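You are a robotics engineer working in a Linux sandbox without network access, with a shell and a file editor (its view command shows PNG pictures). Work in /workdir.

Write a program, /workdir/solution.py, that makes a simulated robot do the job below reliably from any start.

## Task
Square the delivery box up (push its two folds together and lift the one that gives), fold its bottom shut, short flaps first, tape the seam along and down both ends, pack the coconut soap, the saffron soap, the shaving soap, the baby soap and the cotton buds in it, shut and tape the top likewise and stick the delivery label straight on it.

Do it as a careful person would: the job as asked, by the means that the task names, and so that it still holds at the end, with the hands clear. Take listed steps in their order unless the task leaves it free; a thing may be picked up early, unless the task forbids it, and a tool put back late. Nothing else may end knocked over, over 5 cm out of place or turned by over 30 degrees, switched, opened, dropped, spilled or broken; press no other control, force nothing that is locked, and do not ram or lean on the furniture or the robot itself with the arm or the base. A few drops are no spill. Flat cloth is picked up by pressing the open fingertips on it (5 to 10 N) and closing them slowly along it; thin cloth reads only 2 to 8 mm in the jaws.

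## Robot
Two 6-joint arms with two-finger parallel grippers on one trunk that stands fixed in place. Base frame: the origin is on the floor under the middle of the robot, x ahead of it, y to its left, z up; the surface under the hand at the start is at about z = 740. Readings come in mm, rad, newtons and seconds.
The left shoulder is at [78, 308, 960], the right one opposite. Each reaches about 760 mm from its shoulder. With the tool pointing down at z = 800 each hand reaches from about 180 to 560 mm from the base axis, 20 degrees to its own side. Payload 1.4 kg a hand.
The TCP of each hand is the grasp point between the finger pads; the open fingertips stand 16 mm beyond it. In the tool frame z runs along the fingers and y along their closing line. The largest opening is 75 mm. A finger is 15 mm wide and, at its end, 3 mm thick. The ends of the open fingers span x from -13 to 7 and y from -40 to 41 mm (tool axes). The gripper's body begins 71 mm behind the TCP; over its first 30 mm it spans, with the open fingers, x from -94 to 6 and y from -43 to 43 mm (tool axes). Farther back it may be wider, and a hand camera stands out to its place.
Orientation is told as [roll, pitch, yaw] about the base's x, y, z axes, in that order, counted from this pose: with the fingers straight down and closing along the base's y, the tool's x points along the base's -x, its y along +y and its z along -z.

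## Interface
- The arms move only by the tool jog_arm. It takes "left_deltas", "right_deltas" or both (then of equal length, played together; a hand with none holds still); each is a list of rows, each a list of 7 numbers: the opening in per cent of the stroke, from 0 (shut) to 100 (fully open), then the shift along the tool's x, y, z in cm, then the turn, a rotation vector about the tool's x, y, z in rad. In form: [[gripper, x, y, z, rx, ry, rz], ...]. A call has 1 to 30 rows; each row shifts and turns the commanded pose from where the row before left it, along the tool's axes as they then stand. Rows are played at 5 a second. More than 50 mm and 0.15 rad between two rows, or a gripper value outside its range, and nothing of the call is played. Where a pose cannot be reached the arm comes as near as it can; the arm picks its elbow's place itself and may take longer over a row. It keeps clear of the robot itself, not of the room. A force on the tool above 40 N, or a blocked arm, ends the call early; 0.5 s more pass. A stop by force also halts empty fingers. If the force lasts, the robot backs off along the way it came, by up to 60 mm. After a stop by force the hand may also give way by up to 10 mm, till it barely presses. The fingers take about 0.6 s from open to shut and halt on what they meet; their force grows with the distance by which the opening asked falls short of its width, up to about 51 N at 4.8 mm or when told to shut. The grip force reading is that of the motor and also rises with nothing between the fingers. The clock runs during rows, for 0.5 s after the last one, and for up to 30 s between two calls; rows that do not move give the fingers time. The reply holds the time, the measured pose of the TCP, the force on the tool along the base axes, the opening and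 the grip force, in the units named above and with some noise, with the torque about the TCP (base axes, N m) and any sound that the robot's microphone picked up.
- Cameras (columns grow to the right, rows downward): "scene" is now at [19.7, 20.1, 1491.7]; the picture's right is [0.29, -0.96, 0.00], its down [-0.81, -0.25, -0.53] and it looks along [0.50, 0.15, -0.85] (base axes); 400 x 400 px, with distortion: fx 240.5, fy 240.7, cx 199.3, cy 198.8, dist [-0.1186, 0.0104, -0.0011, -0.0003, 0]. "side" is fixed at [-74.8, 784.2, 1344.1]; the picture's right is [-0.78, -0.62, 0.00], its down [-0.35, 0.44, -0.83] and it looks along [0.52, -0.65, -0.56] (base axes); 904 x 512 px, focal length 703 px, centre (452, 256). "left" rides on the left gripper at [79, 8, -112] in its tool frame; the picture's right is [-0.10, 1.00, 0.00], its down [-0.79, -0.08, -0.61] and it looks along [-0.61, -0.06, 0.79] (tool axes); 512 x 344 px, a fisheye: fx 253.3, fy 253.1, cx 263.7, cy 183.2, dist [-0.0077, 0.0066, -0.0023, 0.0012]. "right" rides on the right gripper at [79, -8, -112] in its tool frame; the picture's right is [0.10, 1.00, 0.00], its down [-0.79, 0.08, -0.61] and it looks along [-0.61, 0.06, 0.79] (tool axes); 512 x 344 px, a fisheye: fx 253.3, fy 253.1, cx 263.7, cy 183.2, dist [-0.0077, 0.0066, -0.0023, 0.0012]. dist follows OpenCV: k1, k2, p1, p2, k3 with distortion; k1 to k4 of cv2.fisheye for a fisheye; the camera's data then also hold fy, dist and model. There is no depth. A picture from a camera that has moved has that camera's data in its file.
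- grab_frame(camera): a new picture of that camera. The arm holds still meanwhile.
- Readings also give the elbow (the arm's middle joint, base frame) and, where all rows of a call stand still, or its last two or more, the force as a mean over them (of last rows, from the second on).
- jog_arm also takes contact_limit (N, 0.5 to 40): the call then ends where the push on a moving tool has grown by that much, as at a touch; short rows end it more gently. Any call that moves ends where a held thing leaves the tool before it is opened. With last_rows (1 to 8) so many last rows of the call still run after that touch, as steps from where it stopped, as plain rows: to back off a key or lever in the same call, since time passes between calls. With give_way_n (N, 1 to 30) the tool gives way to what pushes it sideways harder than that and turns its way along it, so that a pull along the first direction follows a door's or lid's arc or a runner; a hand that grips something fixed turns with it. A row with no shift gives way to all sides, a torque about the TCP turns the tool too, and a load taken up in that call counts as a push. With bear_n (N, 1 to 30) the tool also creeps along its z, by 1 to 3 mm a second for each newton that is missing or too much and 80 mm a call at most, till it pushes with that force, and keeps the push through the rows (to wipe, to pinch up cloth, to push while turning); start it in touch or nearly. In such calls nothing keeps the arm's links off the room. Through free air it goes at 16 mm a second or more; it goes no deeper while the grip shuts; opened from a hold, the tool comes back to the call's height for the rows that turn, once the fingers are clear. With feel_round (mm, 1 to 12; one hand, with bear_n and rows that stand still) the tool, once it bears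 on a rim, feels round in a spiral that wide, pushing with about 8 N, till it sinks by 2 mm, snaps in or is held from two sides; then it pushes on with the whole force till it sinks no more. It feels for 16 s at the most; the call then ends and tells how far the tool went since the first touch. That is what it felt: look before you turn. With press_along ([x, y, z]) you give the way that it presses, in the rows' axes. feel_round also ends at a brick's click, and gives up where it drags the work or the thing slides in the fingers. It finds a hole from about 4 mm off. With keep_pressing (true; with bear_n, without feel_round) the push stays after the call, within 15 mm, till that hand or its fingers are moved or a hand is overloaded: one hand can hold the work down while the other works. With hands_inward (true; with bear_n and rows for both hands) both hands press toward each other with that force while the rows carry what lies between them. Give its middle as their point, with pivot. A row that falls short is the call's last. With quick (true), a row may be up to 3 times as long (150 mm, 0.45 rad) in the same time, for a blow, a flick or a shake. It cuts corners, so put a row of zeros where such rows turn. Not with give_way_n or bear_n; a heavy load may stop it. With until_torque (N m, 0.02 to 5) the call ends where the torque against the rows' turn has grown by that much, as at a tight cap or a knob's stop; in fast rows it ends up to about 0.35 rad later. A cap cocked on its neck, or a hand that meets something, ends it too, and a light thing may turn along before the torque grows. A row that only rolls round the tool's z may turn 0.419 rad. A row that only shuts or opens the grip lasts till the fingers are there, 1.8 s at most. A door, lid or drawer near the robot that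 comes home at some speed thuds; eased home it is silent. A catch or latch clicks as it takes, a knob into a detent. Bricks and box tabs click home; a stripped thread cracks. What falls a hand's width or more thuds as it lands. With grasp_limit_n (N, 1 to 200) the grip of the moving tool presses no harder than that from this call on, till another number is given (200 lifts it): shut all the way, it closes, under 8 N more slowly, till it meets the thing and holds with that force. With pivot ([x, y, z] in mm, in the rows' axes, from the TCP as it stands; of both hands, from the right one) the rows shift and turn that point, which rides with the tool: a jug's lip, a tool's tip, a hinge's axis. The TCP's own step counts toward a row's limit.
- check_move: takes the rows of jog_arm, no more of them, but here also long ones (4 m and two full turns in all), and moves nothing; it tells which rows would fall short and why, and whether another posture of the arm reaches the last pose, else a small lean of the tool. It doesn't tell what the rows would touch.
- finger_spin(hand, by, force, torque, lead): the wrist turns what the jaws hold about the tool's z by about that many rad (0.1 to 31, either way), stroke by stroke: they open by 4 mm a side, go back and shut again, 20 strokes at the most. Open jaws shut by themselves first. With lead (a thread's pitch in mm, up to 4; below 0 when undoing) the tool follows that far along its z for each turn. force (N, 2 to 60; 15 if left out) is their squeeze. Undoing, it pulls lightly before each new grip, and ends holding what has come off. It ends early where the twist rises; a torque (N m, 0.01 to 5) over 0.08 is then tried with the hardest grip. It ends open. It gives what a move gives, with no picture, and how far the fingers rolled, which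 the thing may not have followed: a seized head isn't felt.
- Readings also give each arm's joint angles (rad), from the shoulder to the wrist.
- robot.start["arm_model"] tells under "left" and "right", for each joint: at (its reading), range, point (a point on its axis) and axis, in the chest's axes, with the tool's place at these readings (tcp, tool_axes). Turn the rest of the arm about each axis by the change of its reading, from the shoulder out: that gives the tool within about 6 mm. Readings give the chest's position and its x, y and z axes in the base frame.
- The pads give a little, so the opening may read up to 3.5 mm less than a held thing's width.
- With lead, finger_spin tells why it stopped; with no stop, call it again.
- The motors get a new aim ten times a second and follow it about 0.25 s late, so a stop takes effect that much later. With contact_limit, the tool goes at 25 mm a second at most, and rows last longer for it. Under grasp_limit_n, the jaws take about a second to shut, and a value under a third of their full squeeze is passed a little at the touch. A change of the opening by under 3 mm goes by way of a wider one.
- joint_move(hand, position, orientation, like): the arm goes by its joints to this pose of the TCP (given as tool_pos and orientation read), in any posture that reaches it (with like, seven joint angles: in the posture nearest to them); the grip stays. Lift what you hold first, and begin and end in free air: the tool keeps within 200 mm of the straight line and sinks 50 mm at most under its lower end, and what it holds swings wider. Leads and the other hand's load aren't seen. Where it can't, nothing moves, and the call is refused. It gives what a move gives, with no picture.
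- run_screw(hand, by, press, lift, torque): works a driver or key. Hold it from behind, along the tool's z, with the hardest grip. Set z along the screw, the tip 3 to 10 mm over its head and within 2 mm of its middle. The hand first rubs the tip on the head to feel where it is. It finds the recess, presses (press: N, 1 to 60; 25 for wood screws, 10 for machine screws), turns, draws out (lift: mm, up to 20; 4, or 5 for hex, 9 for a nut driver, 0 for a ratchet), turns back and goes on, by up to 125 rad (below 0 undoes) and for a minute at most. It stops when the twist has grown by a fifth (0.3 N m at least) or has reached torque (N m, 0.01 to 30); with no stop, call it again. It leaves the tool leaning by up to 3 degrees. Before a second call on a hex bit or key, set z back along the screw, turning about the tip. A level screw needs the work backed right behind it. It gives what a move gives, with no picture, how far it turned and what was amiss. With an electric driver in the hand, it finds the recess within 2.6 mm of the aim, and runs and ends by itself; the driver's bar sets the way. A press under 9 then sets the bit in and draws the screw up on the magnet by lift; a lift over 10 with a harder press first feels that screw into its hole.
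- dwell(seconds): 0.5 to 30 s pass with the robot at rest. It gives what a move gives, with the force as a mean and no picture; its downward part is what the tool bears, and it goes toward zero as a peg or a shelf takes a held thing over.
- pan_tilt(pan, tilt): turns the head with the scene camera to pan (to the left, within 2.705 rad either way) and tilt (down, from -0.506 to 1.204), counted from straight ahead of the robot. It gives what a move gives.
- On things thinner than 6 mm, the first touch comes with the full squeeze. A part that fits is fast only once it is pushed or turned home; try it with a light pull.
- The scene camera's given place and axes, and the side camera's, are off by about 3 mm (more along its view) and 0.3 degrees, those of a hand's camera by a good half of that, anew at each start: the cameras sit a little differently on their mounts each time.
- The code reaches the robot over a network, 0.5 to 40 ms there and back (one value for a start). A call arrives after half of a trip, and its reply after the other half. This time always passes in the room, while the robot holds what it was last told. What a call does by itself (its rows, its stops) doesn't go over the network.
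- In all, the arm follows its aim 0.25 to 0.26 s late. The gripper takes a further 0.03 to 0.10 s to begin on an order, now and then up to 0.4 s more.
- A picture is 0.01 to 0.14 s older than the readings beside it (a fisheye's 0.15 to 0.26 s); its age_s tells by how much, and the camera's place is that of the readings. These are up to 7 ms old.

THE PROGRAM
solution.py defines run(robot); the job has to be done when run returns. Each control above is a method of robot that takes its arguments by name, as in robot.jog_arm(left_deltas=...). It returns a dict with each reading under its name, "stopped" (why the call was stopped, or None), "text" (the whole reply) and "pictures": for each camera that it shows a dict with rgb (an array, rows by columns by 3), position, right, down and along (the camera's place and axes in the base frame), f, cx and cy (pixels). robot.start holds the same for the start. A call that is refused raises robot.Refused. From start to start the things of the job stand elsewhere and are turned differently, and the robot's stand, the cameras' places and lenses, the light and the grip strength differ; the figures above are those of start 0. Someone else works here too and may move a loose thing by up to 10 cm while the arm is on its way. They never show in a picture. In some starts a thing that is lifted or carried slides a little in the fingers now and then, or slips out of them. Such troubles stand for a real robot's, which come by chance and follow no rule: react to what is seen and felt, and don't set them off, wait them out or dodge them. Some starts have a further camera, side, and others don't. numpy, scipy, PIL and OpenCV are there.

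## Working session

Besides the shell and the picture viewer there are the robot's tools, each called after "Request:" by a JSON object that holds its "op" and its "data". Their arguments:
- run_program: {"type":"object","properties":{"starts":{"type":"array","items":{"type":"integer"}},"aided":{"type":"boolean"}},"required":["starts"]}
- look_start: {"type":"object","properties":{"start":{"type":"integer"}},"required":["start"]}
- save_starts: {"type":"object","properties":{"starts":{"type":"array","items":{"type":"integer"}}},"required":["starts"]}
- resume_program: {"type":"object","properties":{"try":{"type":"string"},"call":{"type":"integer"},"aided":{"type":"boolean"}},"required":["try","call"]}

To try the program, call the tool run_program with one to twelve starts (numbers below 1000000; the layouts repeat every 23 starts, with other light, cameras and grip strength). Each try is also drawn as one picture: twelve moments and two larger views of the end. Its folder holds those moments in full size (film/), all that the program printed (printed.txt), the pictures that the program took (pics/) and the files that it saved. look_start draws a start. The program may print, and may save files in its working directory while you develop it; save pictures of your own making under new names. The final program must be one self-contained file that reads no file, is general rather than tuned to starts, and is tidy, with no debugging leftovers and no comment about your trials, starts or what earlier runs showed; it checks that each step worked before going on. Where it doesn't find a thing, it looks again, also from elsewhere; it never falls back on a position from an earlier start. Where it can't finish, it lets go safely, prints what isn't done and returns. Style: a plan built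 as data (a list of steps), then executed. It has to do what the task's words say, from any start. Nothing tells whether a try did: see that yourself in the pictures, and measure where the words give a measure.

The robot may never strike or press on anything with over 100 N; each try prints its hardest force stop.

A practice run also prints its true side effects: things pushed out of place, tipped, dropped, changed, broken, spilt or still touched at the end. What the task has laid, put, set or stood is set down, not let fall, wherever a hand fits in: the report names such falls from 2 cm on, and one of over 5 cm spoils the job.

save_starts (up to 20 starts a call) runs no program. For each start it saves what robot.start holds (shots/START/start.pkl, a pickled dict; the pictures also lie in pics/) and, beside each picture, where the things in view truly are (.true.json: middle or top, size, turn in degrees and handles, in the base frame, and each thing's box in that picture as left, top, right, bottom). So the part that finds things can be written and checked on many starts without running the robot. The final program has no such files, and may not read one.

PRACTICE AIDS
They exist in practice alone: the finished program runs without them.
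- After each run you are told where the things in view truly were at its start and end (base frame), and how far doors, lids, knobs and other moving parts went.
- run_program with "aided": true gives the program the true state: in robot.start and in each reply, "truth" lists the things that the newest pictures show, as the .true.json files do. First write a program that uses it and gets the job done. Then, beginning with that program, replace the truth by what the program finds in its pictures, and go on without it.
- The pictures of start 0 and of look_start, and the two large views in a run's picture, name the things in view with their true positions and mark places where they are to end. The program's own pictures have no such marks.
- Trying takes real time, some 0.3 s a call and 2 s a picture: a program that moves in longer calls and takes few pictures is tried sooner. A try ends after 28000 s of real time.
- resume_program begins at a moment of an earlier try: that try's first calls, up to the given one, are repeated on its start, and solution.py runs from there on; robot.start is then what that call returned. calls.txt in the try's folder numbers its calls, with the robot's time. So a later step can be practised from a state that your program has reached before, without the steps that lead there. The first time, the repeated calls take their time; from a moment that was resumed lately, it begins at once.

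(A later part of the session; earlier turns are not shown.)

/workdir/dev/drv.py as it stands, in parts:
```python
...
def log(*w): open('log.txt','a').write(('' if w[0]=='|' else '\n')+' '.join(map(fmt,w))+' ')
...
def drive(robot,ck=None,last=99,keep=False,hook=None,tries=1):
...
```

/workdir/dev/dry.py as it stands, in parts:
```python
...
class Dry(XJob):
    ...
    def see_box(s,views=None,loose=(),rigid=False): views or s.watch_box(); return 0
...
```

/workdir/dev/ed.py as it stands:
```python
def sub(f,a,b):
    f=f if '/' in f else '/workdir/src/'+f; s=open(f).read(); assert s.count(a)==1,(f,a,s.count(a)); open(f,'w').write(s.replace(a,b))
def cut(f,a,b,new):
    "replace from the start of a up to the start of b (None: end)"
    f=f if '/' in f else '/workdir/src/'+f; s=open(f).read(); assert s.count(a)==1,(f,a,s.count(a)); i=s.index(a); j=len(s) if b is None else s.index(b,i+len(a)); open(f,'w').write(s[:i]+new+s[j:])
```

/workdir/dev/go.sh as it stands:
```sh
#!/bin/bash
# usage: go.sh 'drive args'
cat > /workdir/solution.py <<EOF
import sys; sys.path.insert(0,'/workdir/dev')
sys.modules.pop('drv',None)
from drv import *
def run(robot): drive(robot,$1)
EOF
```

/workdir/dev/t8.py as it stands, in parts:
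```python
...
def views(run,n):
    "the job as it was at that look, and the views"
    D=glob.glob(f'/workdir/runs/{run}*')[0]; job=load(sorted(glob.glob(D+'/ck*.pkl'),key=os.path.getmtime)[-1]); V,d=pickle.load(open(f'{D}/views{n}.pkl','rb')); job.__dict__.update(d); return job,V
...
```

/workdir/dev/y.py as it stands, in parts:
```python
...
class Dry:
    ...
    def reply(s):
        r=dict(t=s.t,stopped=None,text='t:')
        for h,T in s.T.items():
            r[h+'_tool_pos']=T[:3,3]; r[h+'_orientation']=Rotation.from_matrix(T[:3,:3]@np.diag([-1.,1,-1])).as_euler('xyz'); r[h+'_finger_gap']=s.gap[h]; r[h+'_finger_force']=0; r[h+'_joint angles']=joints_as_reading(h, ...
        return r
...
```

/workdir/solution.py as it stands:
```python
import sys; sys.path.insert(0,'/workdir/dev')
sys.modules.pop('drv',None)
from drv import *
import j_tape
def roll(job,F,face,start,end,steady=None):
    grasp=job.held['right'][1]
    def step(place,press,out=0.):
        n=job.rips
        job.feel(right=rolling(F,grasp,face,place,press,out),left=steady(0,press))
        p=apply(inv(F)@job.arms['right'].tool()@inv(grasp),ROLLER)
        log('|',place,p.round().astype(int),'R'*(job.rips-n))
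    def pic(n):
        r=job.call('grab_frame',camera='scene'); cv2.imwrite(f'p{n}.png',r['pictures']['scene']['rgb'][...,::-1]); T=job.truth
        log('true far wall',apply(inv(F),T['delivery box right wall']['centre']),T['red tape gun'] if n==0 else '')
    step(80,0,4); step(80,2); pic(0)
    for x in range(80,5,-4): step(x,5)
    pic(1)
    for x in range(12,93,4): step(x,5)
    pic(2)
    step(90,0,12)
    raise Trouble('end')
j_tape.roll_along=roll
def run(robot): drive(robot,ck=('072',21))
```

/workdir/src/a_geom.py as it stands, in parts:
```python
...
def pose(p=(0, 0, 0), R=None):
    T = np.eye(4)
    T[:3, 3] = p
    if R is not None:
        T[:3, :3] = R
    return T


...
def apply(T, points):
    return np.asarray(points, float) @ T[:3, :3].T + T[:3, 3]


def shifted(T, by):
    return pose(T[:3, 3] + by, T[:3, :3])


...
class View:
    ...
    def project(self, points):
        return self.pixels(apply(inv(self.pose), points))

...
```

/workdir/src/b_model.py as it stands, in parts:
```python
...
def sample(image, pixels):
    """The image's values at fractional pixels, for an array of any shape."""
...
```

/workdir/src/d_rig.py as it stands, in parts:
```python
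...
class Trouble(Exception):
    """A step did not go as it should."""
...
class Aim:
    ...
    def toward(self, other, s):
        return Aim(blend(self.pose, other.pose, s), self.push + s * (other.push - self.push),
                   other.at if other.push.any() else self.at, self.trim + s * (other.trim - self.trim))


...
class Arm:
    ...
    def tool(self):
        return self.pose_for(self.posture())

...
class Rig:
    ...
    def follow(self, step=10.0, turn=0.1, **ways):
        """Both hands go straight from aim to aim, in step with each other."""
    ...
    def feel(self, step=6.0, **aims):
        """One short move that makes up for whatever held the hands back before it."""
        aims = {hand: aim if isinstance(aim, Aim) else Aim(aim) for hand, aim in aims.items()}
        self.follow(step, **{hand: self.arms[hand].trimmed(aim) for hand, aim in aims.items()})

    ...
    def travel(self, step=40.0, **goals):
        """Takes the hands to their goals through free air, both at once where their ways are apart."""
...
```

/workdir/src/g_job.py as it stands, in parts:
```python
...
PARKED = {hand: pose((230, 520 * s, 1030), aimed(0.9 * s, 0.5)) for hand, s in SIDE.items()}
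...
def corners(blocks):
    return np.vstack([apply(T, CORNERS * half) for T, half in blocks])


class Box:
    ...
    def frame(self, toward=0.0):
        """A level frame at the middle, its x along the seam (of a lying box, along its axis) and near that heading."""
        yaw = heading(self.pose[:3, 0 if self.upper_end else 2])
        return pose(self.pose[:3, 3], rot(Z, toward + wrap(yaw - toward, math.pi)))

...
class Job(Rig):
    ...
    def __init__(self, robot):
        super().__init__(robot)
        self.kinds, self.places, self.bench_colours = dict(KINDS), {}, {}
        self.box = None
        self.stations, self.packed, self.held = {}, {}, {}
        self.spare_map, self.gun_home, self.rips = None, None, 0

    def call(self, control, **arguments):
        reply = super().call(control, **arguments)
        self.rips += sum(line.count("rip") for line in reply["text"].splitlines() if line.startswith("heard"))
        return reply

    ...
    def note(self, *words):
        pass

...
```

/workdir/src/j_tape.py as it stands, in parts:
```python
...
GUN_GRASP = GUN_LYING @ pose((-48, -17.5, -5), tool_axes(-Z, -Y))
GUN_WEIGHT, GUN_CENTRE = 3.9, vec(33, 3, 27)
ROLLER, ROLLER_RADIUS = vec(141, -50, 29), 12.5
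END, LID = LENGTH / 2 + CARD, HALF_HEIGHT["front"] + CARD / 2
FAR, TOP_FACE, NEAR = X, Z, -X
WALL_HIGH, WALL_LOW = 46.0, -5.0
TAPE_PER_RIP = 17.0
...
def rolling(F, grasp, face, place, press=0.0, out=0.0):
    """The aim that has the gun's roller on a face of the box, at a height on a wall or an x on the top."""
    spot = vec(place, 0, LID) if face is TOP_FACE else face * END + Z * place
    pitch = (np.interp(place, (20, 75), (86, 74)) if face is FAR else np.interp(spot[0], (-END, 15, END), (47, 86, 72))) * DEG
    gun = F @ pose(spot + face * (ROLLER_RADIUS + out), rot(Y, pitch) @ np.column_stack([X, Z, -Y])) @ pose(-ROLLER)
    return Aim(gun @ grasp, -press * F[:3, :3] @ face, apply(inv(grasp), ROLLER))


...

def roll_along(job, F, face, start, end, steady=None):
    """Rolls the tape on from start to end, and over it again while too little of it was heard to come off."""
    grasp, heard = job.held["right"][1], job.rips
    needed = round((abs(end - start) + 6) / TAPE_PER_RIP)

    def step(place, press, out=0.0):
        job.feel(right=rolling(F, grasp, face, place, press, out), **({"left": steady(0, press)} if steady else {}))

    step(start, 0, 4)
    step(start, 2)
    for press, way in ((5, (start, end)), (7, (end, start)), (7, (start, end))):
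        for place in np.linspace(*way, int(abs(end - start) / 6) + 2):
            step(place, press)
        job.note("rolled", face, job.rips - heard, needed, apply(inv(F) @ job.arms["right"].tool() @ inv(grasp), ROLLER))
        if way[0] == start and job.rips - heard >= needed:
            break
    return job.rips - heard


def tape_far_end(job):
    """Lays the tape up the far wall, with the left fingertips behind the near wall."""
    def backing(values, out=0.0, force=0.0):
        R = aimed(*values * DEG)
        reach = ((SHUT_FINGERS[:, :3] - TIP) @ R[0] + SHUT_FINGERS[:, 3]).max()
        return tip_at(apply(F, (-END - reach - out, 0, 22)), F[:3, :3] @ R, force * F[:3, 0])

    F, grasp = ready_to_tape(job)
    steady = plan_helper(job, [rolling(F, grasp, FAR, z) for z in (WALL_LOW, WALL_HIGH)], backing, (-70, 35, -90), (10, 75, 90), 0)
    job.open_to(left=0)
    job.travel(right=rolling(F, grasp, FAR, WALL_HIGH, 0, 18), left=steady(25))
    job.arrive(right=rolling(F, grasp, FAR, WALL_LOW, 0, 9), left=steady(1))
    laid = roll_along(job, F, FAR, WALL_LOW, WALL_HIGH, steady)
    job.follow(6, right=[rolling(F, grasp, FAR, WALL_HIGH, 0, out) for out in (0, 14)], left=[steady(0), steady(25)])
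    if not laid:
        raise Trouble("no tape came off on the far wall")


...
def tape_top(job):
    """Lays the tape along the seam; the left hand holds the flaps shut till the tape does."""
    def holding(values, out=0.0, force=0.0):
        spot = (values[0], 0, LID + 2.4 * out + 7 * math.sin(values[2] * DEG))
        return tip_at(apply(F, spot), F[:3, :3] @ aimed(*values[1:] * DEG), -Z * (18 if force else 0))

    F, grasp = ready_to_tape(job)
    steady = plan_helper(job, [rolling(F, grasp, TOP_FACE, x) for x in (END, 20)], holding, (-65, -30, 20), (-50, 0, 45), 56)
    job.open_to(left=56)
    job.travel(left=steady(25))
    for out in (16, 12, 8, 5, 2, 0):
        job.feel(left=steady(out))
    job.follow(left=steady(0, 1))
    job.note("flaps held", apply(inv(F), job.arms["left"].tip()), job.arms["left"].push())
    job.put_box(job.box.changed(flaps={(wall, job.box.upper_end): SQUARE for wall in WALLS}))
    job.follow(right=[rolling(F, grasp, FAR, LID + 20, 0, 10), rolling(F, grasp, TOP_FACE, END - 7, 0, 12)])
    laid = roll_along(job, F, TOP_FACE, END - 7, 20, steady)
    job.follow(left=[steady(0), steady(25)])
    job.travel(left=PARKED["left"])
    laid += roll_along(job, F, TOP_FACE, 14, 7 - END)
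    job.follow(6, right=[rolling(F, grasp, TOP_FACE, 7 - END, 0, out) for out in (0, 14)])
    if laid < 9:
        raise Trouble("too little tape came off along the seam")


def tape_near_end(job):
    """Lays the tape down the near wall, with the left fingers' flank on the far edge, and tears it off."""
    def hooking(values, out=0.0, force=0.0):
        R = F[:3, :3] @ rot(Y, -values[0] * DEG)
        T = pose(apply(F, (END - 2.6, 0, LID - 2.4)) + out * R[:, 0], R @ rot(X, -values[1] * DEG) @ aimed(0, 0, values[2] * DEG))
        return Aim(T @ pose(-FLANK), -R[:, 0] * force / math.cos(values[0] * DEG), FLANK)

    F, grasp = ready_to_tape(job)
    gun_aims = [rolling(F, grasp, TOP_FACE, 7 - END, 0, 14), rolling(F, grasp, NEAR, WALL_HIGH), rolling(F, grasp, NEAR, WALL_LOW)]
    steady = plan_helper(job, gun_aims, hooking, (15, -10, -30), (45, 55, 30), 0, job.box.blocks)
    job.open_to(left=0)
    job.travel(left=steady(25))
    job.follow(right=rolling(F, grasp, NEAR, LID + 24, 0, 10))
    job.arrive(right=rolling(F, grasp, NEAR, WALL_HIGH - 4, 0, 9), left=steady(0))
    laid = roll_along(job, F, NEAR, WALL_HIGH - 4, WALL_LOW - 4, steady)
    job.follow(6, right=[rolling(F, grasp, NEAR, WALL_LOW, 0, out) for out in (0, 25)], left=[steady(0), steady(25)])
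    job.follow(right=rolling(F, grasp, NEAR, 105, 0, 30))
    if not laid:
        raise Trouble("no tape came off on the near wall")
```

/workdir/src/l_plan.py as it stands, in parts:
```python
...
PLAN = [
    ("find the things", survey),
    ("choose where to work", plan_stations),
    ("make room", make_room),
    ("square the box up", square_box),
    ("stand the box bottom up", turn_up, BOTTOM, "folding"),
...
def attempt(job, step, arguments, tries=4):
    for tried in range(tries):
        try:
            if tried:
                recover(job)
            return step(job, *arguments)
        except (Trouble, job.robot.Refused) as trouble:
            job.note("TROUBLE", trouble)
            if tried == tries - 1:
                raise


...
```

Request:
{"op": "resume_program", "data": {"try": "072_start0", "call": 745, "aided": true}}

```text
start 0: the program ran to its end; ended at 1297 s after 19 calls; force stops 0; side effects: order carton back top is still touched; order carton front top is still touched; order gun is still touched; picture: runs/073_start0/film.png
truly, at the start (base frame, mm): delivery box middle [358.0, 175.0, 742.0], turned -89.0 degrees; coconut soap middle [277.0, 392.0, 766.0], turned -56.0 degrees; delivery box inside top [313.0, 174.0, 813.0], turned -89.0 degrees; saffron soap middle [357.0, 453.0, 766.0], turned -81.0 degrees; shaving soap middle [365.0, 361.0, 760.0], turned 25.0 degrees; baby soap middle [513.0, 462.0, 764.0], turned 101.0 degrees; cotton buds middle [598.0, 399.0, 762.0], turned 103.0 degrees; delivery label middle [360.0, -126.0, 815.0], turned -88.0 degrees; delivery box back bottom flap middle [273.0, 34.0, 751.0], turned to 0.0 degrees (shut 90.0, open 0.0); delivery box back wall middle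 [359.0, 35.0, 751.0], turned to 178.0 degrees (shut 90.0, open 0.0); display hook middle [352.0, 542.0, 751.0], turned -87.0 degrees; delivery box front bottom flap middle [271.0, 174.0, 742.0], turned to 0.0 degrees (shut 90.0, open 0.0); label feeder middle [398.0, -125.0, 777.0], turned -88.0 degrees; delivery box back top flap middle [446.0, 36.0, 751.0], turned to 0.0 degrees (shut 90.0, open 0.0); red price ticket middle [465.0, 535.0, 755.0], turned -87.0 degrees; delivery box left bottom flap middle [275.0, 204.0, 748.0], turned to 0.0 degrees (shut 90.0, open 0.0)
truly, at the end (base frame, mm): delivery box middle [400.0, 209.0, 792.0], turned 4.0 degrees; delivery label middle [360.0, -126.0, 815.0], turned -88.0 degrees; delivery box left top flap middle [339.0, 133.0, 839.0], turned to 90.0 degrees (shut 90.0, open 0.0); red tape gun middle [497.0, 145.0, 1005.0], turned 3.0 degrees; delivery box left wall middle [304.0, 130.0, 792.0], turned to 89.2 degrees (shut 90.0, open 0.0); delivery box back top flap middle [409.0, 101.0, 843.0], turned to 90.2 degrees (shut 90.0, open 0.0); delivery box front top flap middle [402.0, 173.0, 843.0], turned to 90.3 degrees (shut 90.0, open 0.0); delivery box back wall middle [411.0, 66.0, 792.0], turned to 90.8 degrees (shut 90.0, open 0.0); delivery box right top flap middle [471.0, 141.0, 839.0], turned to 90.0 degrees (shut 90.0, open 0.0); label feeder middle [398.0, -125.0, 777.0], turned -88.0 degrees; delivery box leaflet middle [746.0, 280.0, 873.0], turned -90.0 degrees; display hook middle [352.0, 542.0, 751.0], turned -87.0 degrees; red price ticket middle [465.0, 535.0, 755.0], turned -87.0 degrees
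truly, parts that move: delivery box back bottom flap turns from 90 (shut) to 0 (open) degrees: 0 at the start, 0 to 0 on the way, 0 at the end; delivery box back wall turns from 90 (shut) to 0 (open) degrees: 178 at the start, 90.8 to 178 on the way, 90.8 at the end; delivery box front bottom flap turns from 90 (shut) to 0 (open) degrees: 0 at the start, 0 to 0 on the way, 0 at the end; delivery box back top flap turns from 90 (shut) to 0 (open) degrees: 0 at the start, 0 to 90.2 on the way, 90.2 at the end; delivery box left bottom flap turns from 90 (shut) to 0 (open) degrees: 0 at the start, 0 to 0 on the way, 0 at the end; delivery box front top flap turns from 90 (shut) to 0 (open) degrees: 52.8 at the start, 51.5 to 90.3 on the way, 90.3 at the end; delivery box left top flap turns from 90 (shut) to 0 (open) degrees: 87.5 at the start, 87.4 to 90 on the way, 90 at the end; delivery box left wall turns from 90 (shut) to 0 (open) degrees: 89.2 at the start, 89.2 to 89.2 on the way, 89.2 at the end
FAILED step 21 call 764: KeyError('delivery box right wall') attempt:228 tape_top:180 roll:15 pic:14
```

```bash
cd /workdir; cat runs/073_start0/log.txt; python3 - <<'E'
import cv2,glob,numpy as np
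ims=[cv2.resize(cv2.imread(f'/workdir/runs/073_start0/p{i}.png')[130:250,130:250],None,fx=3,fy=3,interpolation=cv2.INTER_CUBIC) for i in range(3)]
cv2.imwrite('/workdir/view/a.jpg',np.hstack(ims))
E
```

```text
STEP 21 call 745 t 1265: tape the top seam along 
   750 box 0.88 [-4 -3 0 90] | err [3 2 0] f=52 r=88 b=53 l=87 c=89 
   752 hold gun 0.55 [-0.36 -0.03 0.47] [0.26 0.29 -0.07] [0.11 -0.05 0.12] 
   752 helper 25 [-64 -8.0 35] 
   760 flaps held [-65 -8.2 58] [-0.03 0.68 -18] 
  ! 761 jog_arm ['heard: snap'] [0.01 -0.05 -0.00 -0.08 -0.00 -0.01] | 80 [84 3 78]  | 80 [76 1 70] R 
FAILED step 21 call 764: KeyError('delivery box right wall') attempt:228 tape_top:180 roll:15 pic:14 [ WARN:0@0.032] global loadsave.cpp:275 findDecoder imread_('/workdir/runs/073_start0/p1.png'): can't open/read file: check file path/integrity
Traceback (most recent call last):
  File "<stdin>", line 2, in <module>
TypeError: 'NoneType' object is not subscriptable
```

View /workdir/view/a.jpg

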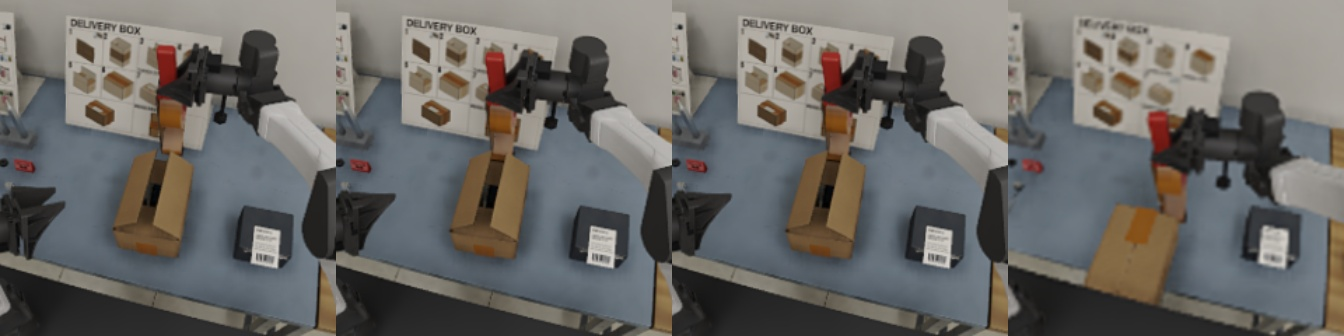

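```bash
cd /workdir; sed -i "s/T\['delivery box right wall'\]\['centre'\]/T['delivery box left wall']['centre']/; s/T\['red tape gun'\]/T.get('red tape gun')/" solution.py
```

```text
(no output)
```

Request:
{"op": "resume_program", "data": {"try": "072_start0", "call": 745, "aided": true}}

```text
start 0: the program ran to its end; ended at 1330 s after 62 calls; force stops 0; side effects: order carton back top is still touched; order gun is still touched; picture: runs/074_start0/film.png
truly, at the start (base frame, mm): delivery box middle [358.0, 175.0, 742.0], turned -89.0 degrees; coconut soap middle [277.0, 392.0, 766.0], turned -56.0 degrees; delivery box inside top [313.0, 174.0, 813.0], turned -89.0 degrees; saffron soap middle [357.0, 453.0, 766.0], turned -81.0 degrees; shaving soap middle [365.0, 361.0, 760.0], turned 25.0 degrees; baby soap middle [513.0, 462.0, 764.0], turned 101.0 degrees; cotton buds middle [598.0, 399.0, 762.0], turned 103.0 degrees; delivery label middle [360.0, -126.0, 815.0], turned -88.0 degrees; delivery box back bottom flap middle [273.0, 34.0, 751.0], turned to 0.0 degrees (shut 90.0, open 0.0); delivery box back wall middle [359.0, 35.0, 751.0], turned to 178.0 degrees (shut 90.0, open 0.0); display hook middle [352.0, 542.0, 751.0], turned -87.0 degrees; delivery box front bottom flap middle [271.0, 174.0, 742.0], turned to 0.0 degrees (shut 90.0, open 0.0); label feeder middle [398.0, -125.0, 777.0], turned -88.0 degrees; delivery box back top flap middle [446.0, 36.0, 751.0], turned to 0.0 degrees (shut 90.0, open 0.0); red price ticket middle [465.0, 535.0, 755.0], turned -87.0 degrees; delivery box left bottom flap middle [275.0, 204.0, 748.0], turned to 0.0 degrees (shut 90.0, open 0.0)
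truly, at the end (base frame, mm): delivery box middle [403.0, 216.0, 792.0], turned 3.0 degrees; delivery label middle [360.0, -126.0, 815.0], turned -88.0 degrees; delivery box left top flap middle [341.0, 142.0, 839.0], turned to 90.0 degrees (shut 90.0, open 0.0); delivery box back top flap middle [410.0, 108.0, 843.0], turned to 90.3 degrees (shut 90.0, open 0.0); delivery box front top flap middle [405.0, 180.0, 843.0], turned to 90.3 degrees (shut 90.0, open 0.0); red tape gun middle [511.0, 145.0, 1006.0], turned 2.0 degrees; delivery box left wall middle [305.0, 140.0, 792.0], turned to 89.2 degrees (shut 90.0, open 0.0); delivery box back wall middle [411.0, 73.0, 792.0], turned to 90.8 degrees (shut 90.0, open 0.0); delivery box right top flap middle [473.0, 147.0, 839.0], turned to 90.0 degrees (shut 90.0, open 0.0); label feeder middle [398.0, -125.0, 777.0], turned -88.0 degrees; delivery box leaflet middle [746.0, 280.0, 873.0], turned -90.0 degrees; display hook middle [352.0, 542.0, 751.0], turned -87.0 degrees; red price ticket middle [465.0, 535.0, 755.0], turned -87.0 degrees
truly, parts that move: delivery box back bottom flap turns from 90 (shut) to 0 (open) degrees: 0 at the start, 0 to 0 on the way, 0 at the end; delivery box back wall turns from 90 (shut) to 0 (open) degrees: 178 at the start, 90.8 to 178 on the way, 90.8 at the end; delivery box front bottom flap turns from 90 (shut) to 0 (open) degrees: 0 at the start, 0 to 0 on the way, 0 at the end; delivery box back top flap turns from 90 (shut) to 0 (open) degrees: 0 at the start, 0 to 90.3 on the way, 90.3 at the end; delivery box left bottom flap turns from 90 (shut) to 0 (open) degrees: 0 at the start, 0 to 0 on the way, 0 at the end; delivery box left wall turns from 90 (shut) to 0 (open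) degrees: 89.2 at the start, 89.2 to 89.2 on the way, 89.2 at the end; delivery box left top flap turns from 90 (shut) to 0 (open) degrees: 87.4 at the start, 87.4 to 90 on the way, 90 at the end; delivery box front top flap turns from 90 (shut) to 0 (open) degrees: 51.5 at the start, 51.5 to 90.3 on the way, 90.3 at the end
807 TROUBLE end tape_top:180 roll:21
FAILED step 21 call 807:
```

```bash
cd /workdir; tail -n +6 runs/074_start0/log.txt; python3 - <<'E'
import cv2,glob,numpy as np
ims=[cv2.resize(cv2.imread(f'/workdir/runs/074_start0/p{i}.png')[130:250,130:250],None,fx=3,fy=3,interpolation=cv2.INTER_CUBIC) for i in range(3)]
cv2.imwrite('/workdir/view/a.jpg',np.hstack(ims))
E
```

```text
   760 flaps held [-60 -9.3 58] [0.58 0.99 -18] | 80 [84 5 78]  | 80 [77 2 70] R 
true far wall [-102 -2.8 -0.40] (red tape gun (497 146 1006) (307 125 58) 2.0 89 (842 1169) ((460 143 1093))) | 80 [77 2 72]  | 76 [78 1 71]  | 72 [79 2 72]  | 68 [78 2 71]  | 64 [77 3 71]  | 60 [73 3 71]  | 56 [60 1 71] R | 52 [56 2 70]  | 48 [52 2 70]  | 44 [46 1 70] R | 40 [44 2 71]  | 36 [41 2 71]  | 32 [35 3 70]  | 28 [29 2 70] R | 24 [28 2 71]  | 20 [22 2 70]  | 16 [20 2 70]  | 12 [13 2 70] R | 8 [10 1 70]  
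true far wall [-102 -1.8 -0.40]  | 12 [8 2 69]  | 16 [12 1 69]  | 20 [13 1 69]  | 24 [26 3 69] R | 28 [28 1 69]  | 32 [36 1 69]  | 36 [40 2 70] R | 40 [42 1 70]  | 44 [48 2 71]  | 48 [49 1 70]  | 52 [59 2 70] R | 56 [61 3 71]  | 60 [63 2 71]  | 64 [67 2 70]  | 68 [72 1 70]  | 72 [76 1 71] R | 76 [79 2 71]  | 80 [84 2 71]  | 84 [90 3 71] R | 88 [94 2 71]  | 92 [97 2 72]  
true far wall [-98 5.9 -0.40]  | 90 [96 -1 70]  
   807 TROUBLE end tape_top:180 roll:21 
FAILED step 21 call 807: Trouble('end') attempt:228 tape_top:180 roll:21 
```

View /workdir/view/a.jpg

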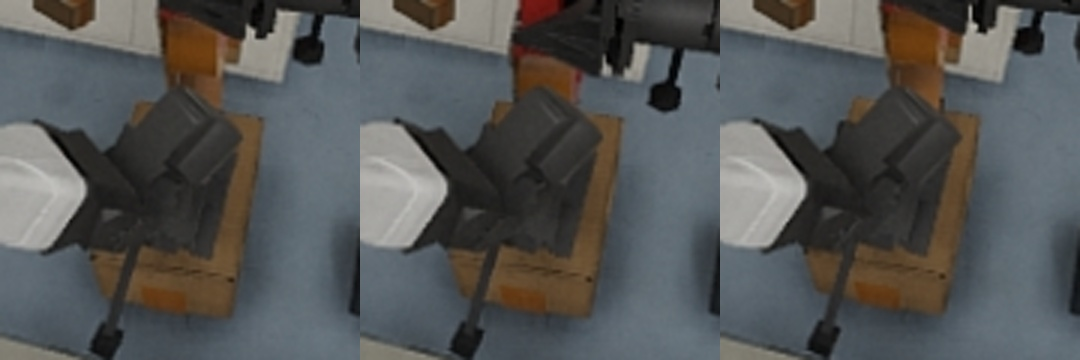

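```bash
cd /workdir; PYTHONPATH=dev python3 - <<'E'
from ed import *
f='j_tape.py'
cut(f,'def roll_along','def tape_far_end','''def roll_along(job, F, grasp, face, start, end, steady=None):
    """Rolls the tape on from start to end, and tells whether it was heard to come off all the way."""
    def step(place, press, out=0.0):
        job.feel(right=rolling(F, grasp, face, place, press, out), **({"left": steady(0, press)} if steady else {}))
        return apply(inv(F) @ job.arms["right"].tool() @ inv(grasp), ROLLER)[0 if face is TOP_FACE else 2]

    for _ in range(3):
        if abs(step(start, 0, 4) - start) < 2:
            break
    job.rips = 0
    step(start, 2)
    for place in [*np.linspace(start, end, int(abs(end - start) / 6) + 2), end, end]:
        heard = job.rips
        reached = step(place, 5 + job.failures)
        job.note("|", reached, "R" * (job.rips - heard))
        if job.rips > heard and abs(reached - end) < 0.8 * TAPE_PER_RIP:
            step(place, 5)
            job.note("rolled", job.rips)
            return job.rips > round(abs(end - start) / TAPE_PER_RIP)
    return False


''')
sub(f,'WALL_HIGH, WALL_LOW = 46.0, -5.0','WALL_HIGH, WALL_LOW, SEAM_END = 40.0, 4.0, 93.0')
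sub(f,'roll_along(job, F, FAR,','roll_along(job, F, grasp, FAR,')
sub(f,'"no tape came off on the far wall"','"too little tape came off on the far wall"')
sub(f,'"no tape came off on the near wall"','"too little tape came off on the near wall"')
cut(f,'    job.follow(right=[rolling(F, grasp, FAR, LID + 20','def tape_near_end','''    job.follow(right=[rolling(F, grasp, FAR, LID + 16, 0, 6), rolling(F, grasp, TOP_FACE, SEAM_END + 8, 0, 10)])
    laid = roll_along(job, F, grasp, TOP_FACE, SEAM_END, 26, steady)
    job.follow(left=[steady(0), steady(25)])
    if laid:
        job.travel(left=PARKED["left"])
        laid = roll_along(job, F, grasp, TOP_FACE, 9, -SEAM_END)
    job.follow(6, right=[shifted(job.arms["right"].aim.pose, out * Z) for out in (0, 14 if laid else 50)])
    if not laid:
        raise Trouble("too little tape came off along the seam")


''')
sub(f,'TOP_FACE, 7 - END, 0, 14)','TOP_FACE, -SEAM_END, 0, 14)')
sub(f,'NEAR, WALL_HIGH - 4, 0, 9)','NEAR, WALL_HIGH, 0, 9)')
sub(f,'roll_along(job, F, NEAR, WALL_HIGH - 4, WALL_LOW - 4, steady)','roll_along(job, F, grasp, NEAR, WALL_HIGH, WALL_LOW, steady)')
f='g_job.py'
sub(f,'''        self.rips += sum(line.count("rip") for line in reply["text"].splitlines() if line.startswith("heard"))
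''','''        for line in reply["text"].splitlines():
            if line.startswith("heard"):
                self.rips = self.rips * ("snap" not in line) + line.split("snap")[-1].count("rip")
''')
sub(f,'self.spare_map, self.gun_home, self.rips = None, None, 0','self.spare_map = self.gun_home = None\n        self.rips = self.failures = 0')
sub('l_plan.py','''    for tried in range(tries):
        try:
            if tried:''','''    for job.failures in range(tries):
        try:
            if job.failures:''')
sub('l_plan.py','if tried == tries - 1','if job.failures == tries - 1')
E
dev/go.sh "ck=('071',20),keep=True,tries=1"
```

```text
(no output)
```

Request:
{"op": "resume_program", "data": {"try": "071_start0", "call": 705, "aided": true}}

```text
start 0: the program ran to its end; ended at 1345 s after 103 calls; force stops 0; side effects: order gun is still touched; picture: runs/075_start0/film.png
truly, at the start (base frame, mm): delivery box middle [358.0, 175.0, 742.0], turned -89.0 degrees; coconut soap middle [277.0, 392.0, 766.0], turned -56.0 degrees; delivery box inside top [313.0, 174.0, 813.0], turned -89.0 degrees; saffron soap middle [357.0, 453.0, 766.0], turned -81.0 degrees; shaving soap middle [365.0, 361.0, 760.0], turned 25.0 degrees; baby soap middle [513.0, 462.0, 764.0], turned 101.0 degrees; cotton buds middle [598.0, 399.0, 762.0], turned 103.0 degrees; delivery label middle [360.0, -126.0, 815.0], turned -88.0 degrees; delivery box back bottom flap middle [273.0, 34.0, 751.0], turned to 0.0 degrees (shut 90.0, open 0.0); delivery box back wall middle [359.0, 35.0, 751.0], turned to 178.0 degrees (shut 90.0, open 0.0); display hook middle [352.0, 542.0, 751.0], turned -87.0 degrees; delivery box front bottom flap middle [271.0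, 174.0, 742.0], turned to 0.0 degrees (shut 90.0, open 0.0); label feeder middle [398.0, -125.0, 777.0], turned -88.0 degrees; delivery box back top flap middle [446.0, 36.0, 751.0], turned to 0.0 degrees (shut 90.0, open 0.0); red price ticket middle [465.0, 535.0, 755.0], turned -87.0 degrees; delivery box left bottom flap middle [275.0, 204.0, 748.0], turned to 0.0 degrees (shut 90.0, open 0.0)
truly, at the end (base frame, mm): delivery box middle [401.0, 210.0, 792.0], turned 3.0 degrees; delivery label middle [360.0, -126.0, 815.0], turned -88.0 degrees; red tape gun middle [263.0, 127.0, 1033.0], turned 1.0 degrees; delivery box left top flap middle [340.0, 135.0, 839.0], turned to 90.0 degrees (shut 90.0, open 0.0); delivery box left wall middle [304.0, 133.0, 792.0], turned to 89.2 degrees (shut 90.0, open 0.0); delivery box front top flap middle [403.0, 175.0, 843.0], turned to 90.3 degrees (shut 90.0, open 0.0); delivery box back top flap middle [409.0, 102.0, 843.0], turned to 90.0 degrees (shut 90.0, open 0.0); display hook middle [352.0, 542.0, 751.0], turned -87.0 degrees; display hook middle [352.0, 603.0, 751.0], turned -92.0 degrees; delivery box back wall middle [411.0, 67.0, 792.0], turned to 90.8 degrees (shut 90.0, open 0.0); delivery box right top flap middle [472.0, 142.0, 839.0], turned to 90.0 degrees (shut 90.0, open 0.0); display hook middle [352.0, 659.0, 751.0], turned -88.0 degrees; red price ticket middle [465.0, 535.0, 755.0], turned -87.0 degrees; thumb nut middle [465.0, 605.0, 747.0], turned -90.0 degrees; square upright middle [555.0, 575.0, 828.0], turned -90.0 degrees; thumb nut middle [465.0, 660.0, 747.0], turned -90.0 degrees
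truly, parts that move: delivery box back bottom flap turns from 90 (shut) to 0 (open) degrees: 0 at the start, 0 to 90 on the way, 90 at the end; delivery box back wall turns from 90 (shut) to 0 (open) degrees: 178 at the start, 90.8 to 178 on the way, 90.8 at the end; delivery box front bottom flap turns from 90 (shut) to 0 (open) degrees: 0 at the start, 0 to 0 on the way, 0 at the end; delivery box back top flap turns from 90 (shut) to 0 (open) degrees: 0 at the start, 0 to 90 on the way, 90 at the end; delivery box left bottom flap turns from 90 (shut) to 0 (open) degrees: 0 at the start, 0 to 0 on the way, 0 at the end; delivery box front top flap turns from 90 (shut) to 0 (open) degrees: 52.8 at the start, 52.7 to 90.3 on the way, 90.3 at the end; delivery box left top flap turns from 90 (shut) to 0 (open) degrees: 87.5 at the start, 87.5 to 90 on the way, 90 at the end; delivery box left wall turns from 90 (shut) to 0 (open) degrees: 89.2 at the start, 89.2 to 89.2 on the way, 89.2 at the end
808 TROUBLE too little tape came off along the seam tape_top:190
FAILED step 21 call 808:
```

```bash
cd /workdir; cat runs/075_start0/log.txt | cut -c1-320
```

```text
STEP 20 call 705 t 1208: tape the top seam down its far end 
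   708 close look gun 0.87 (0.87 0.00) | err [2 3] 0 
   713 close look gun 0.80 (2.6 0.01) | err [1 1] -1 
   718 close look gun 0.59 (2.9 0.02) | err [4 0] 1 
   718 gun lean 18 
   720 gun gap 22 
   725 box 0.85 [-1 1 1 90] | err [3 3 0] f=53 r=88 b=53 l=88 c=89 
   727 hold gun 0.53 [-0.17 -0.17 -2.1] [0.02 0.99 -1.2] [0.32 0.25 0.51] 
   727 helper 26 [-69 35 23] 
   737 | 4.6 R 
   738 | 4.3  
  ! 739 jog_arm ['heard: snap, rip'] [0.02 0.02 -0.03 -0.10 0.03 0.02] [0.03 -0.05 0.03 -0.01 0.08 0.13] 
   739 | 12  
   740 | 15  
   741 | 25 R 
   742 | 32  
   743 | 35  
   744 | 37  
   745 | 41 R 
   746 rolled 3 
   cpu 3.4 
STEP 21 call 747 t 1268: tape the top seam along 
   752 box 0.85 [-3 -2 1 90] | err [2 5 0] f=53 r=88 b=53 l=88 c=89 
   754 hold gun 0.53 [0.04 -0.09 0.96] [-0.10 0.75 -0.25] [0.27 0.13 0.37] 
   754 helper 25 [-64 -8.0 35] 
   762 flaps held [-65 -9.5 59] [0.08 0.90 -18] 
  ! 763 jog_arm ['heard: snap'] [0.01 -0.05 -0.00 -0.10 0.00 0.00] 
   768 | 88 R 
   769 | 93  
   770 | 95  
   771 | 92  
   772 | 82 R 
   773 | 70  
   774 | 66 R 
   775 | 58  
   776 | 52  
   777 | 47 R 
   778 | 40  
   779 | 35  
   780 | 30 R 
   781 rolled 6 
   788 | 9.9  
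   789 | 9.7  
   790 | 8.7  
   791 | 0.89 R 
   792 | -9.2  
   793 | -14  
   794 | -21 R 
   795 | -26  
   796 | -31  
   797 | -38 R 
   798 | -43  
   799 | -50  
   800 | -56 R 
   801 | -62  
   802 | -66  
   803 | -73 R 
   804 | -76  
   805 | -84  
   806 | -91 R 
   807 rolled 6 
   808 TROUBLE too little tape came off along the seam tape_top:190 
FAILED step 21 call 808: Trouble('too little tape came off along the seam') attempt:228 tape_top:190 
```

```bash
cd /workdir; export OMP_NUM_THREADS=1 OPENBLAS_NUM_THREADS=1; cat > /tmp/a.py <<'E'
import sys; sys.path.insert(0,'/workdir/dev')
from t8 import *
ims=[]
for r,n in (('070',612),('070',632)):
    job,V=views(r,n); job.note=lambda *w:0; job.see_box(V,rigid=True); F=job.box.frame(1.57)
    for v,s in ((V[1],1),(V[2],-1)):
        y,z=np.meshgrid(np.arange(-50,50,1/3),np.arange(60,-60,-1/3)); P=apply(F,np.dstack([0*y+s*END,y,z]))
        im=sample(v.rgb,v.project(P)); im=(255*(im/255.)**.7).astype(np.uint8)
        for k in range(-50,51,10): cv2.line(im,(0,180-3*k),(25 if k else 50,180-3*k),(255,255,255),1)
        ims.append(im)
cv2.imwrite('/workdir/view/a.jpg',np.hstack(ims[:2])[...,::-1])
E
python3 /tmp/a.py
```

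```text
| err [4 0 0] c=88
| err [3 0 0] r=74 l=74 c=88
```

View /workdir/view/a.jpg

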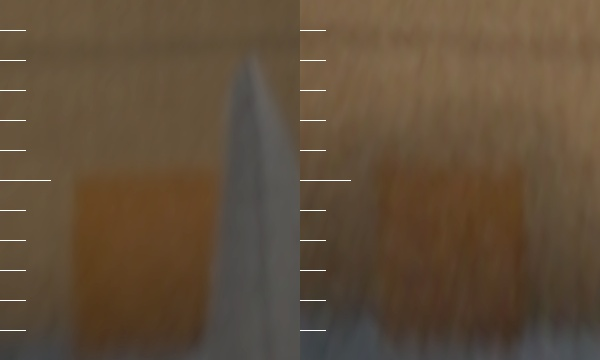

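```bash
cd /workdir; PYTHONPATH=dev python3 - <<'E'
from ed import *
f='j_tape.py'
cut(f,'        return apply(inv(F) @ job.arms["right"].tool()','def tape_far_end','''        return (apply(inv(F) @ job.arms["right"].tool() @ inv(grasp), ROLLER) - GUN_SAG)[0 if face is TOP_FACE else 2]

    job.rips, needed = 0, 1 + round(abs(end - start) / TAPE_PER_RIP)
    for _ in range(3):
        if abs(step(start, 0, 4) - start) < 2:
            break
    step(start, 2)
    for place in [*np.linspace(start, end, int(abs(end - start) / 6) + 2), *(end + np.sign(end - start) * vec(1, 3))]:
        reached = step(place, 5 + job.failures)
        job.note("|", f"{reached:.0f}:{job.rips}")
        if job.rips >= needed and abs(reached - end) < 10:
            step(reached, 5)
            break
    return job.rips >= needed


''')
sub(f,'WALL_HIGH, WALL_LOW, SEAM_END = 40.0, 4.0, 93.0','WALL_HIGH, WALL_LOW, SEAM_END = 38.0, 6.0, 93.0')
sub(f,'GUN_WEIGHT, GUN_CENTRE = 3.9, vec(33, 3, 27)','GUN_WEIGHT, GUN_CENTRE, GUN_SAG = 3.9, vec(33, 3, 27), vec(0, 0, 5.5)')
sub(f,'pose(spot + face * (ROLLER_RADIUS + out),','pose(spot + GUN_SAG + face * (ROLLER_RADIUS + out),')
E
cat > solution.py <<'E'
import sys; sys.path.insert(0,'/workdir/dev')
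sys.modules.pop('drv',None)
from drv import *
def hook(job):
    def follow(*a,**k):
        w=k.get('right')
        if 'done' not in job.__dict__ and isinstance(w,list) and len(w)==2 and len(k)==1:
            job.done=1; F=job.box.frame()
            for b in w:
                a0=job.arms['right'].aim
                for s in (.25,.5,.75,1):
                    Job.follow(job,right=a0.toward(b,s)); log('|',apply(inv(F)@job.arms['right'].tool()@inv(GUN_GRASP),ROLLER))
            del job.follow
        else: Job.follow(job,*a,**k)
    return follow
import l_plan,j_tape
def top(job): job.keep=False; job.follow=hook(job); tape_top(job); job.keep=True
PLAN[21]=('top',top)
def run(robot): drive(robot,ck=('075',21),keep=True)
E
```

```text
(no output)
```

Request:
{"op": "resume_program", "data": {"try": "075_start0", "call": 747, "aided": true}}

```text
start 0: the program ran to its end; ended at 1500 s after 148 calls; force stops 0; side effects: none; picture: runs/076_start0/film.png
truly, at the start (base frame, mm): delivery box middle [358.0, 175.0, 742.0], turned -89.0 degrees; coconut soap middle [277.0, 392.0, 766.0], turned -56.0 degrees; delivery box inside top [313.0, 174.0, 813.0], turned -89.0 degrees; saffron soap middle [357.0, 453.0, 766.0], turned -81.0 degrees; shaving soap middle [365.0, 361.0, 760.0], turned 25.0 degrees; baby soap middle [513.0, 462.0, 764.0], turned 101.0 degrees; cotton buds middle [598.0, 399.0, 762.0], turned 103.0 degrees; delivery label middle [360.0, -126.0, 815.0], turned -88.0 degrees; delivery box back bottom flap middle [273.0, 34.0, 751.0], turned to 0.0 degrees (shut 90.0, open 0.0); delivery box back wall middle [359.0, 35.0, 751.0], turned to 178.0 degrees (shut 90.0, open 0.0); display hook middle [352.0, 542.0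, 751.0], turned -87.0 degrees; delivery box front bottom flap middle [271.0, 174.0, 742.0], turned to 0.0 degrees (shut 90.0, open 0.0); label feeder middle [398.0, -125.0, 777.0], turned -88.0 degrees; delivery box back top flap middle [446.0, 36.0, 751.0], turned to 0.0 degrees (shut 90.0, open 0.0); red price ticket middle [465.0, 535.0, 755.0], turned -87.0 degrees; delivery box left bottom flap middle [275.0, 204.0, 748.0], turned to 0.0 degrees (shut 90.0, open 0.0)
truly, at the end (base frame, mm): delivery box middle [400.0, 213.0, 792.0], turned 2.0 degrees; delivery label middle [412.0, 180.0, 845.0], turned -89.0 degrees; display hook middle [352.0, 542.0, 751.0], turned -87.0 degrees; pink face cloth middle [381.0, -421.0, 760.0], its own corners [[315.0, -353.0, 748.0], [306.0, -480.0, 744.0], [458.0, -497.0, 745.0], [459.0, -319.0, 743.0]], 33% lying open; display hook middle [352.0, 603.0, 751.0], turned -92.0 degrees; display hook middle [352.0, 659.0, 751.0], turned -88.0 degrees; red price ticket middle [465.0, 535.0, 755.0], turned -87.0 degrees; thumb nut middle [465.0, 605.0, 747.0], turned -90.0 degrees; purple bath sock middle [430.0, -674.0, 745.0], its own corners (two of the hem, then the upper outer ends) [[311.0, -576.0, 748.0], [400.0, -739.0, 746.0], [582.0, -737.0, 747.0], [579.0, -675.0, 750.0]], the middle of its top edge [414.0, -656.0, 745.0], 100% lying open; square upright middle [555.0, 575.0, 828.0], turned -90.0 degrees; thumb nut middle [465.0, 660.0, 747.0], turned -90.0 degrees; square upright middle [555.0, 635.0, 828.0], turned -90.0 degrees; delivery box front top flap middle [402.0, 178.0, 843.0], turned to 90.3 degrees (shut 90.0, open 0.0); delivery box left top flap middle [338.0, 139.0, 839.0], turned to 89.9 degrees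 (shut 90.0, open 0.0); upright holder middle [555.0, 605.0, 755.0], turned -90.0 degrees; teal face cloth middle [575.0, -421.0, 759.0], its own corners [[505.0, -352.0, 747.0], [496.0, -480.0, 744.0], [659.0, -490.0, 743.0], [653.0, -320.0, 743.0]], 34% lying open
truly, parts that move: delivery box back bottom flap turns from 90 (shut) to 0 (open) degrees: 0 at the start, 0 to 0 on the way, 0 at the end; delivery box back wall turns from 90 (shut) to 0 (open) degrees: 178 at the start, 90.8 to 178 on the way, 90.8 at the end; delivery box front bottom flap turns from 90 (shut) to 0 (open) degrees: 0 at the start, 0 to 0 on the way, 0 at the end; delivery box back top flap turns from 90 (shut) to 0 (open) degrees: 0 at the start, 0 to 90 on the way, 89.6 at the end; delivery box left bottom flap turns from 90 (shut) to 0 (open) degrees: 0 at the start, 0 to 0 on the way, 0 at the end; delivery box front top flap turns from 90 (shut) to 0 (open) degrees: 52.8 at the start, 52.7 to 90.4 on the way, 90.3 at the end; delivery box left top flap turns from 90 (shut) to 0 (open) degrees: 87.5 at the start, 87.5 to 90 on the way, 89.9 at the end; delivery box left wall turns from 90 (shut) to 0 (open) degrees: 89.2 at the start, 89.2 to 89.2 on the way, 89.2 at the end
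done 895 1500
```

```bash
cd /workdir; cat runs/076_start0/log.txt | cut -c1-320
```

```text
STEP 21 call 747 t 1268: top 
   752 box 0.85 [-3 -2 1 90] | err [4 3 0] f=53 r=88 b=53 l=88 c=89 
   754 hold gun 0.53 [0.15 -0.08 1.1] [-0.09 0.70 -0.24] [0.28 0.12 0.38] 
   754 helper 25 [-59 -8.0 38] 
   762 flaps held [-61 -9.3 59] [0.84 0.85 -19] 
  ! 763 jog_arm ['heard: snap'] [0.00 -0.05 -0.00 -0.10 0.00 0.00] | [127 0.60 32] | [126 0.67 44] | [122 1.7 52] | [118 2.5 61] | [112 2.0 60] | [107 2.0 64] | [102 2.3 67] | [98 3.3 68] 
   775 | 90:1 
   776 | 91:1 
   777 | 90:1 
   778 | 84:1 
   779 | 72:2 
   780 | 66:2 
   781 | 60:3 
   782 | 52:3 
   783 | 51:3 
   784 | 39:4 
   785 | 35:4 
   786 | 33:4 
   787 | 26:5 
   795 | 7:1 
   796 | 6:1 
   797 | 4:1 
   798 | -2:2 
   799 | -14:2 
   800 | -19:3 
   801 | -26:3 
   802 | -31:3 
   803 | -35:3 
   804 | -42:4 
   805 | -45:4 
   806 | -55:5 
   807 | -57:5 
   808 | -65:5 
   809 | -71:6 
   810 | -75:6 
   811 | -81:6 
   812 | -87:7 
   cpu 3.3 
STEP 22 call 814 t 1347: tape the top seam down its near end 
   818 box 0.90 [-3 2 -2 90] | err [3 1 0] f=90 r=90 b=90 l=90 c=89 
   820 hold gun 0.48 [1.2 -0.06 -2.5] [0.03 -0.07 0.33] [-0.17 0.39 -0.02] 
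   820 helper 39 [15 43 25] 
   828 | 43:1 
   829 | 41:1 
   830 | 35:1 
   831 | 27:2 
   832 | 17:2 
   833 | 15:2 
   834 | 9:3 
   cpu 2.0 
STEP 23 call 837 t 1380: put the tape gun back 
  ! 838 jog_arm ['heard: snap'] [-0.00 -0.03 0.01 -0.03 -0.05 -0.02] 
   848 close look gun 0.88 (2.5 0.03) | err [2 1] 0 
   cpu 0.81 
STEP 24 call 848 t 1400: stick the label on 
   850 label left 8.0 [70 45 1.0] 
   850 label right 8.0 [70 45 1.0] 
   853 label seen 0.79 (2.6 0.00) | err [-1 -3] 0 
   862 label gap 0.50 
   866 box 0.93 [-1 3 -1 90] | err [3 3 0] f=90 r=90 b=90 l=90 c=89 
   872 box 0.67 [2 -2 0 90] | err [4 1 0] f=90 r=90 b=90 l=90 c=89 
   872 hold label 0.89 [-2.6 0.04 -2.9] [-0.59 -2.2 -0.46] [-0.14 -0.44 0.03] 
   872 label tilt 10 25 [100 49] 
   cpu 3.8 
STEP 25 call 889 t 1487: check the label 
   894 box 0.82 [-1 2 1 90] | err [2 5 0] f=90 r=90 b=90 l=90 c=89 
   894 label 0.95 -1.5 [9.8 2.8] 
   cpu 0.86 
STEP 26 call 894 t 1494: take the hands clear 
   cpu 0.10 
STEP 27 call 895 t 1500: end 
```

```bash
cd /workdir; export OMP_NUM_THREADS=1; cat > /tmp/a.py <<'E'
import sys; sys.path.insert(0,'/workdir/dev')
from t8 import *
job,V=views('076',894)
ims=[]
for v in V:
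    p=v.project(corners(job.box.blocks)); c=(p.min(0)+p.max(0))/2; s=400/(1.2*np.ptp(p,axis=0).max()); ims.append(cv2.warpAffine(v.rgb,np.array([[s,0,200-s*c[0]],[0,s,200-s*c[1]]]),(400,400),flags=cv2.INTER_CUBIC))
cv2.imwrite('/workdir/view/a.jpg',np.hstack(ims)[...,::-1])
E
python3 /tmp/a.py
```

```text
(no output)
```

View /workdir/view/a.jpg

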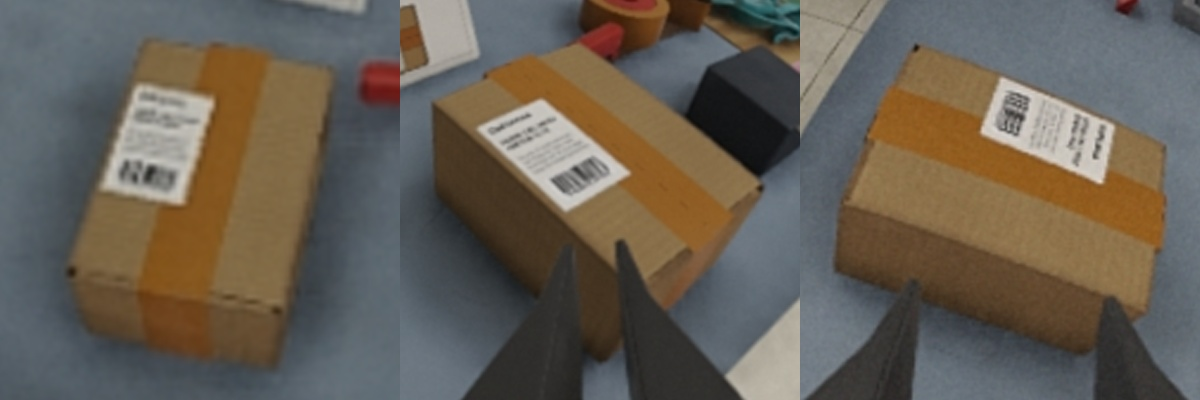

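```bash
cd /workdir; p(){ r=$1; shift; echo -n "$r: "; for n in "$@"; do grep -h "^$n " runs/${r}_start0/calls.txt | cut -d' ' -f1,2 | tr '\n' ';'; done; echo; }; p 066 281 282 283 284 299 300 301 302 303 364 365 366; p 073 743 744 745 760 761 762 763; p 074 760 761 762 763; p 075 745 746 747 762 763; p 076 762 763 834 835 836 837 838
```

```text
066: 281 524.1;282 525.0;283 526.0;284 528.1;299 553.0;300 555.3;301 557.0;302 559.0;303 559.9;364 627.7;365 629.9;366 632.6;
073: 743 1262.2;744 1263.1;745 1265.2;760 1291.6;761 1293.8;762 1295.5;763 1297.3;
074: 760 1291.5;761 1293.6;762 1295.4;763 1297.3;
075: 745 1265.2;746 1265.9;747 1268.0;762 1294.0;763 1296.4;
076: 762 1294.3;763 1295.2;834 1374.6;835 1375.3;836 1377.7;837 1380.2;838 1386.2;
```

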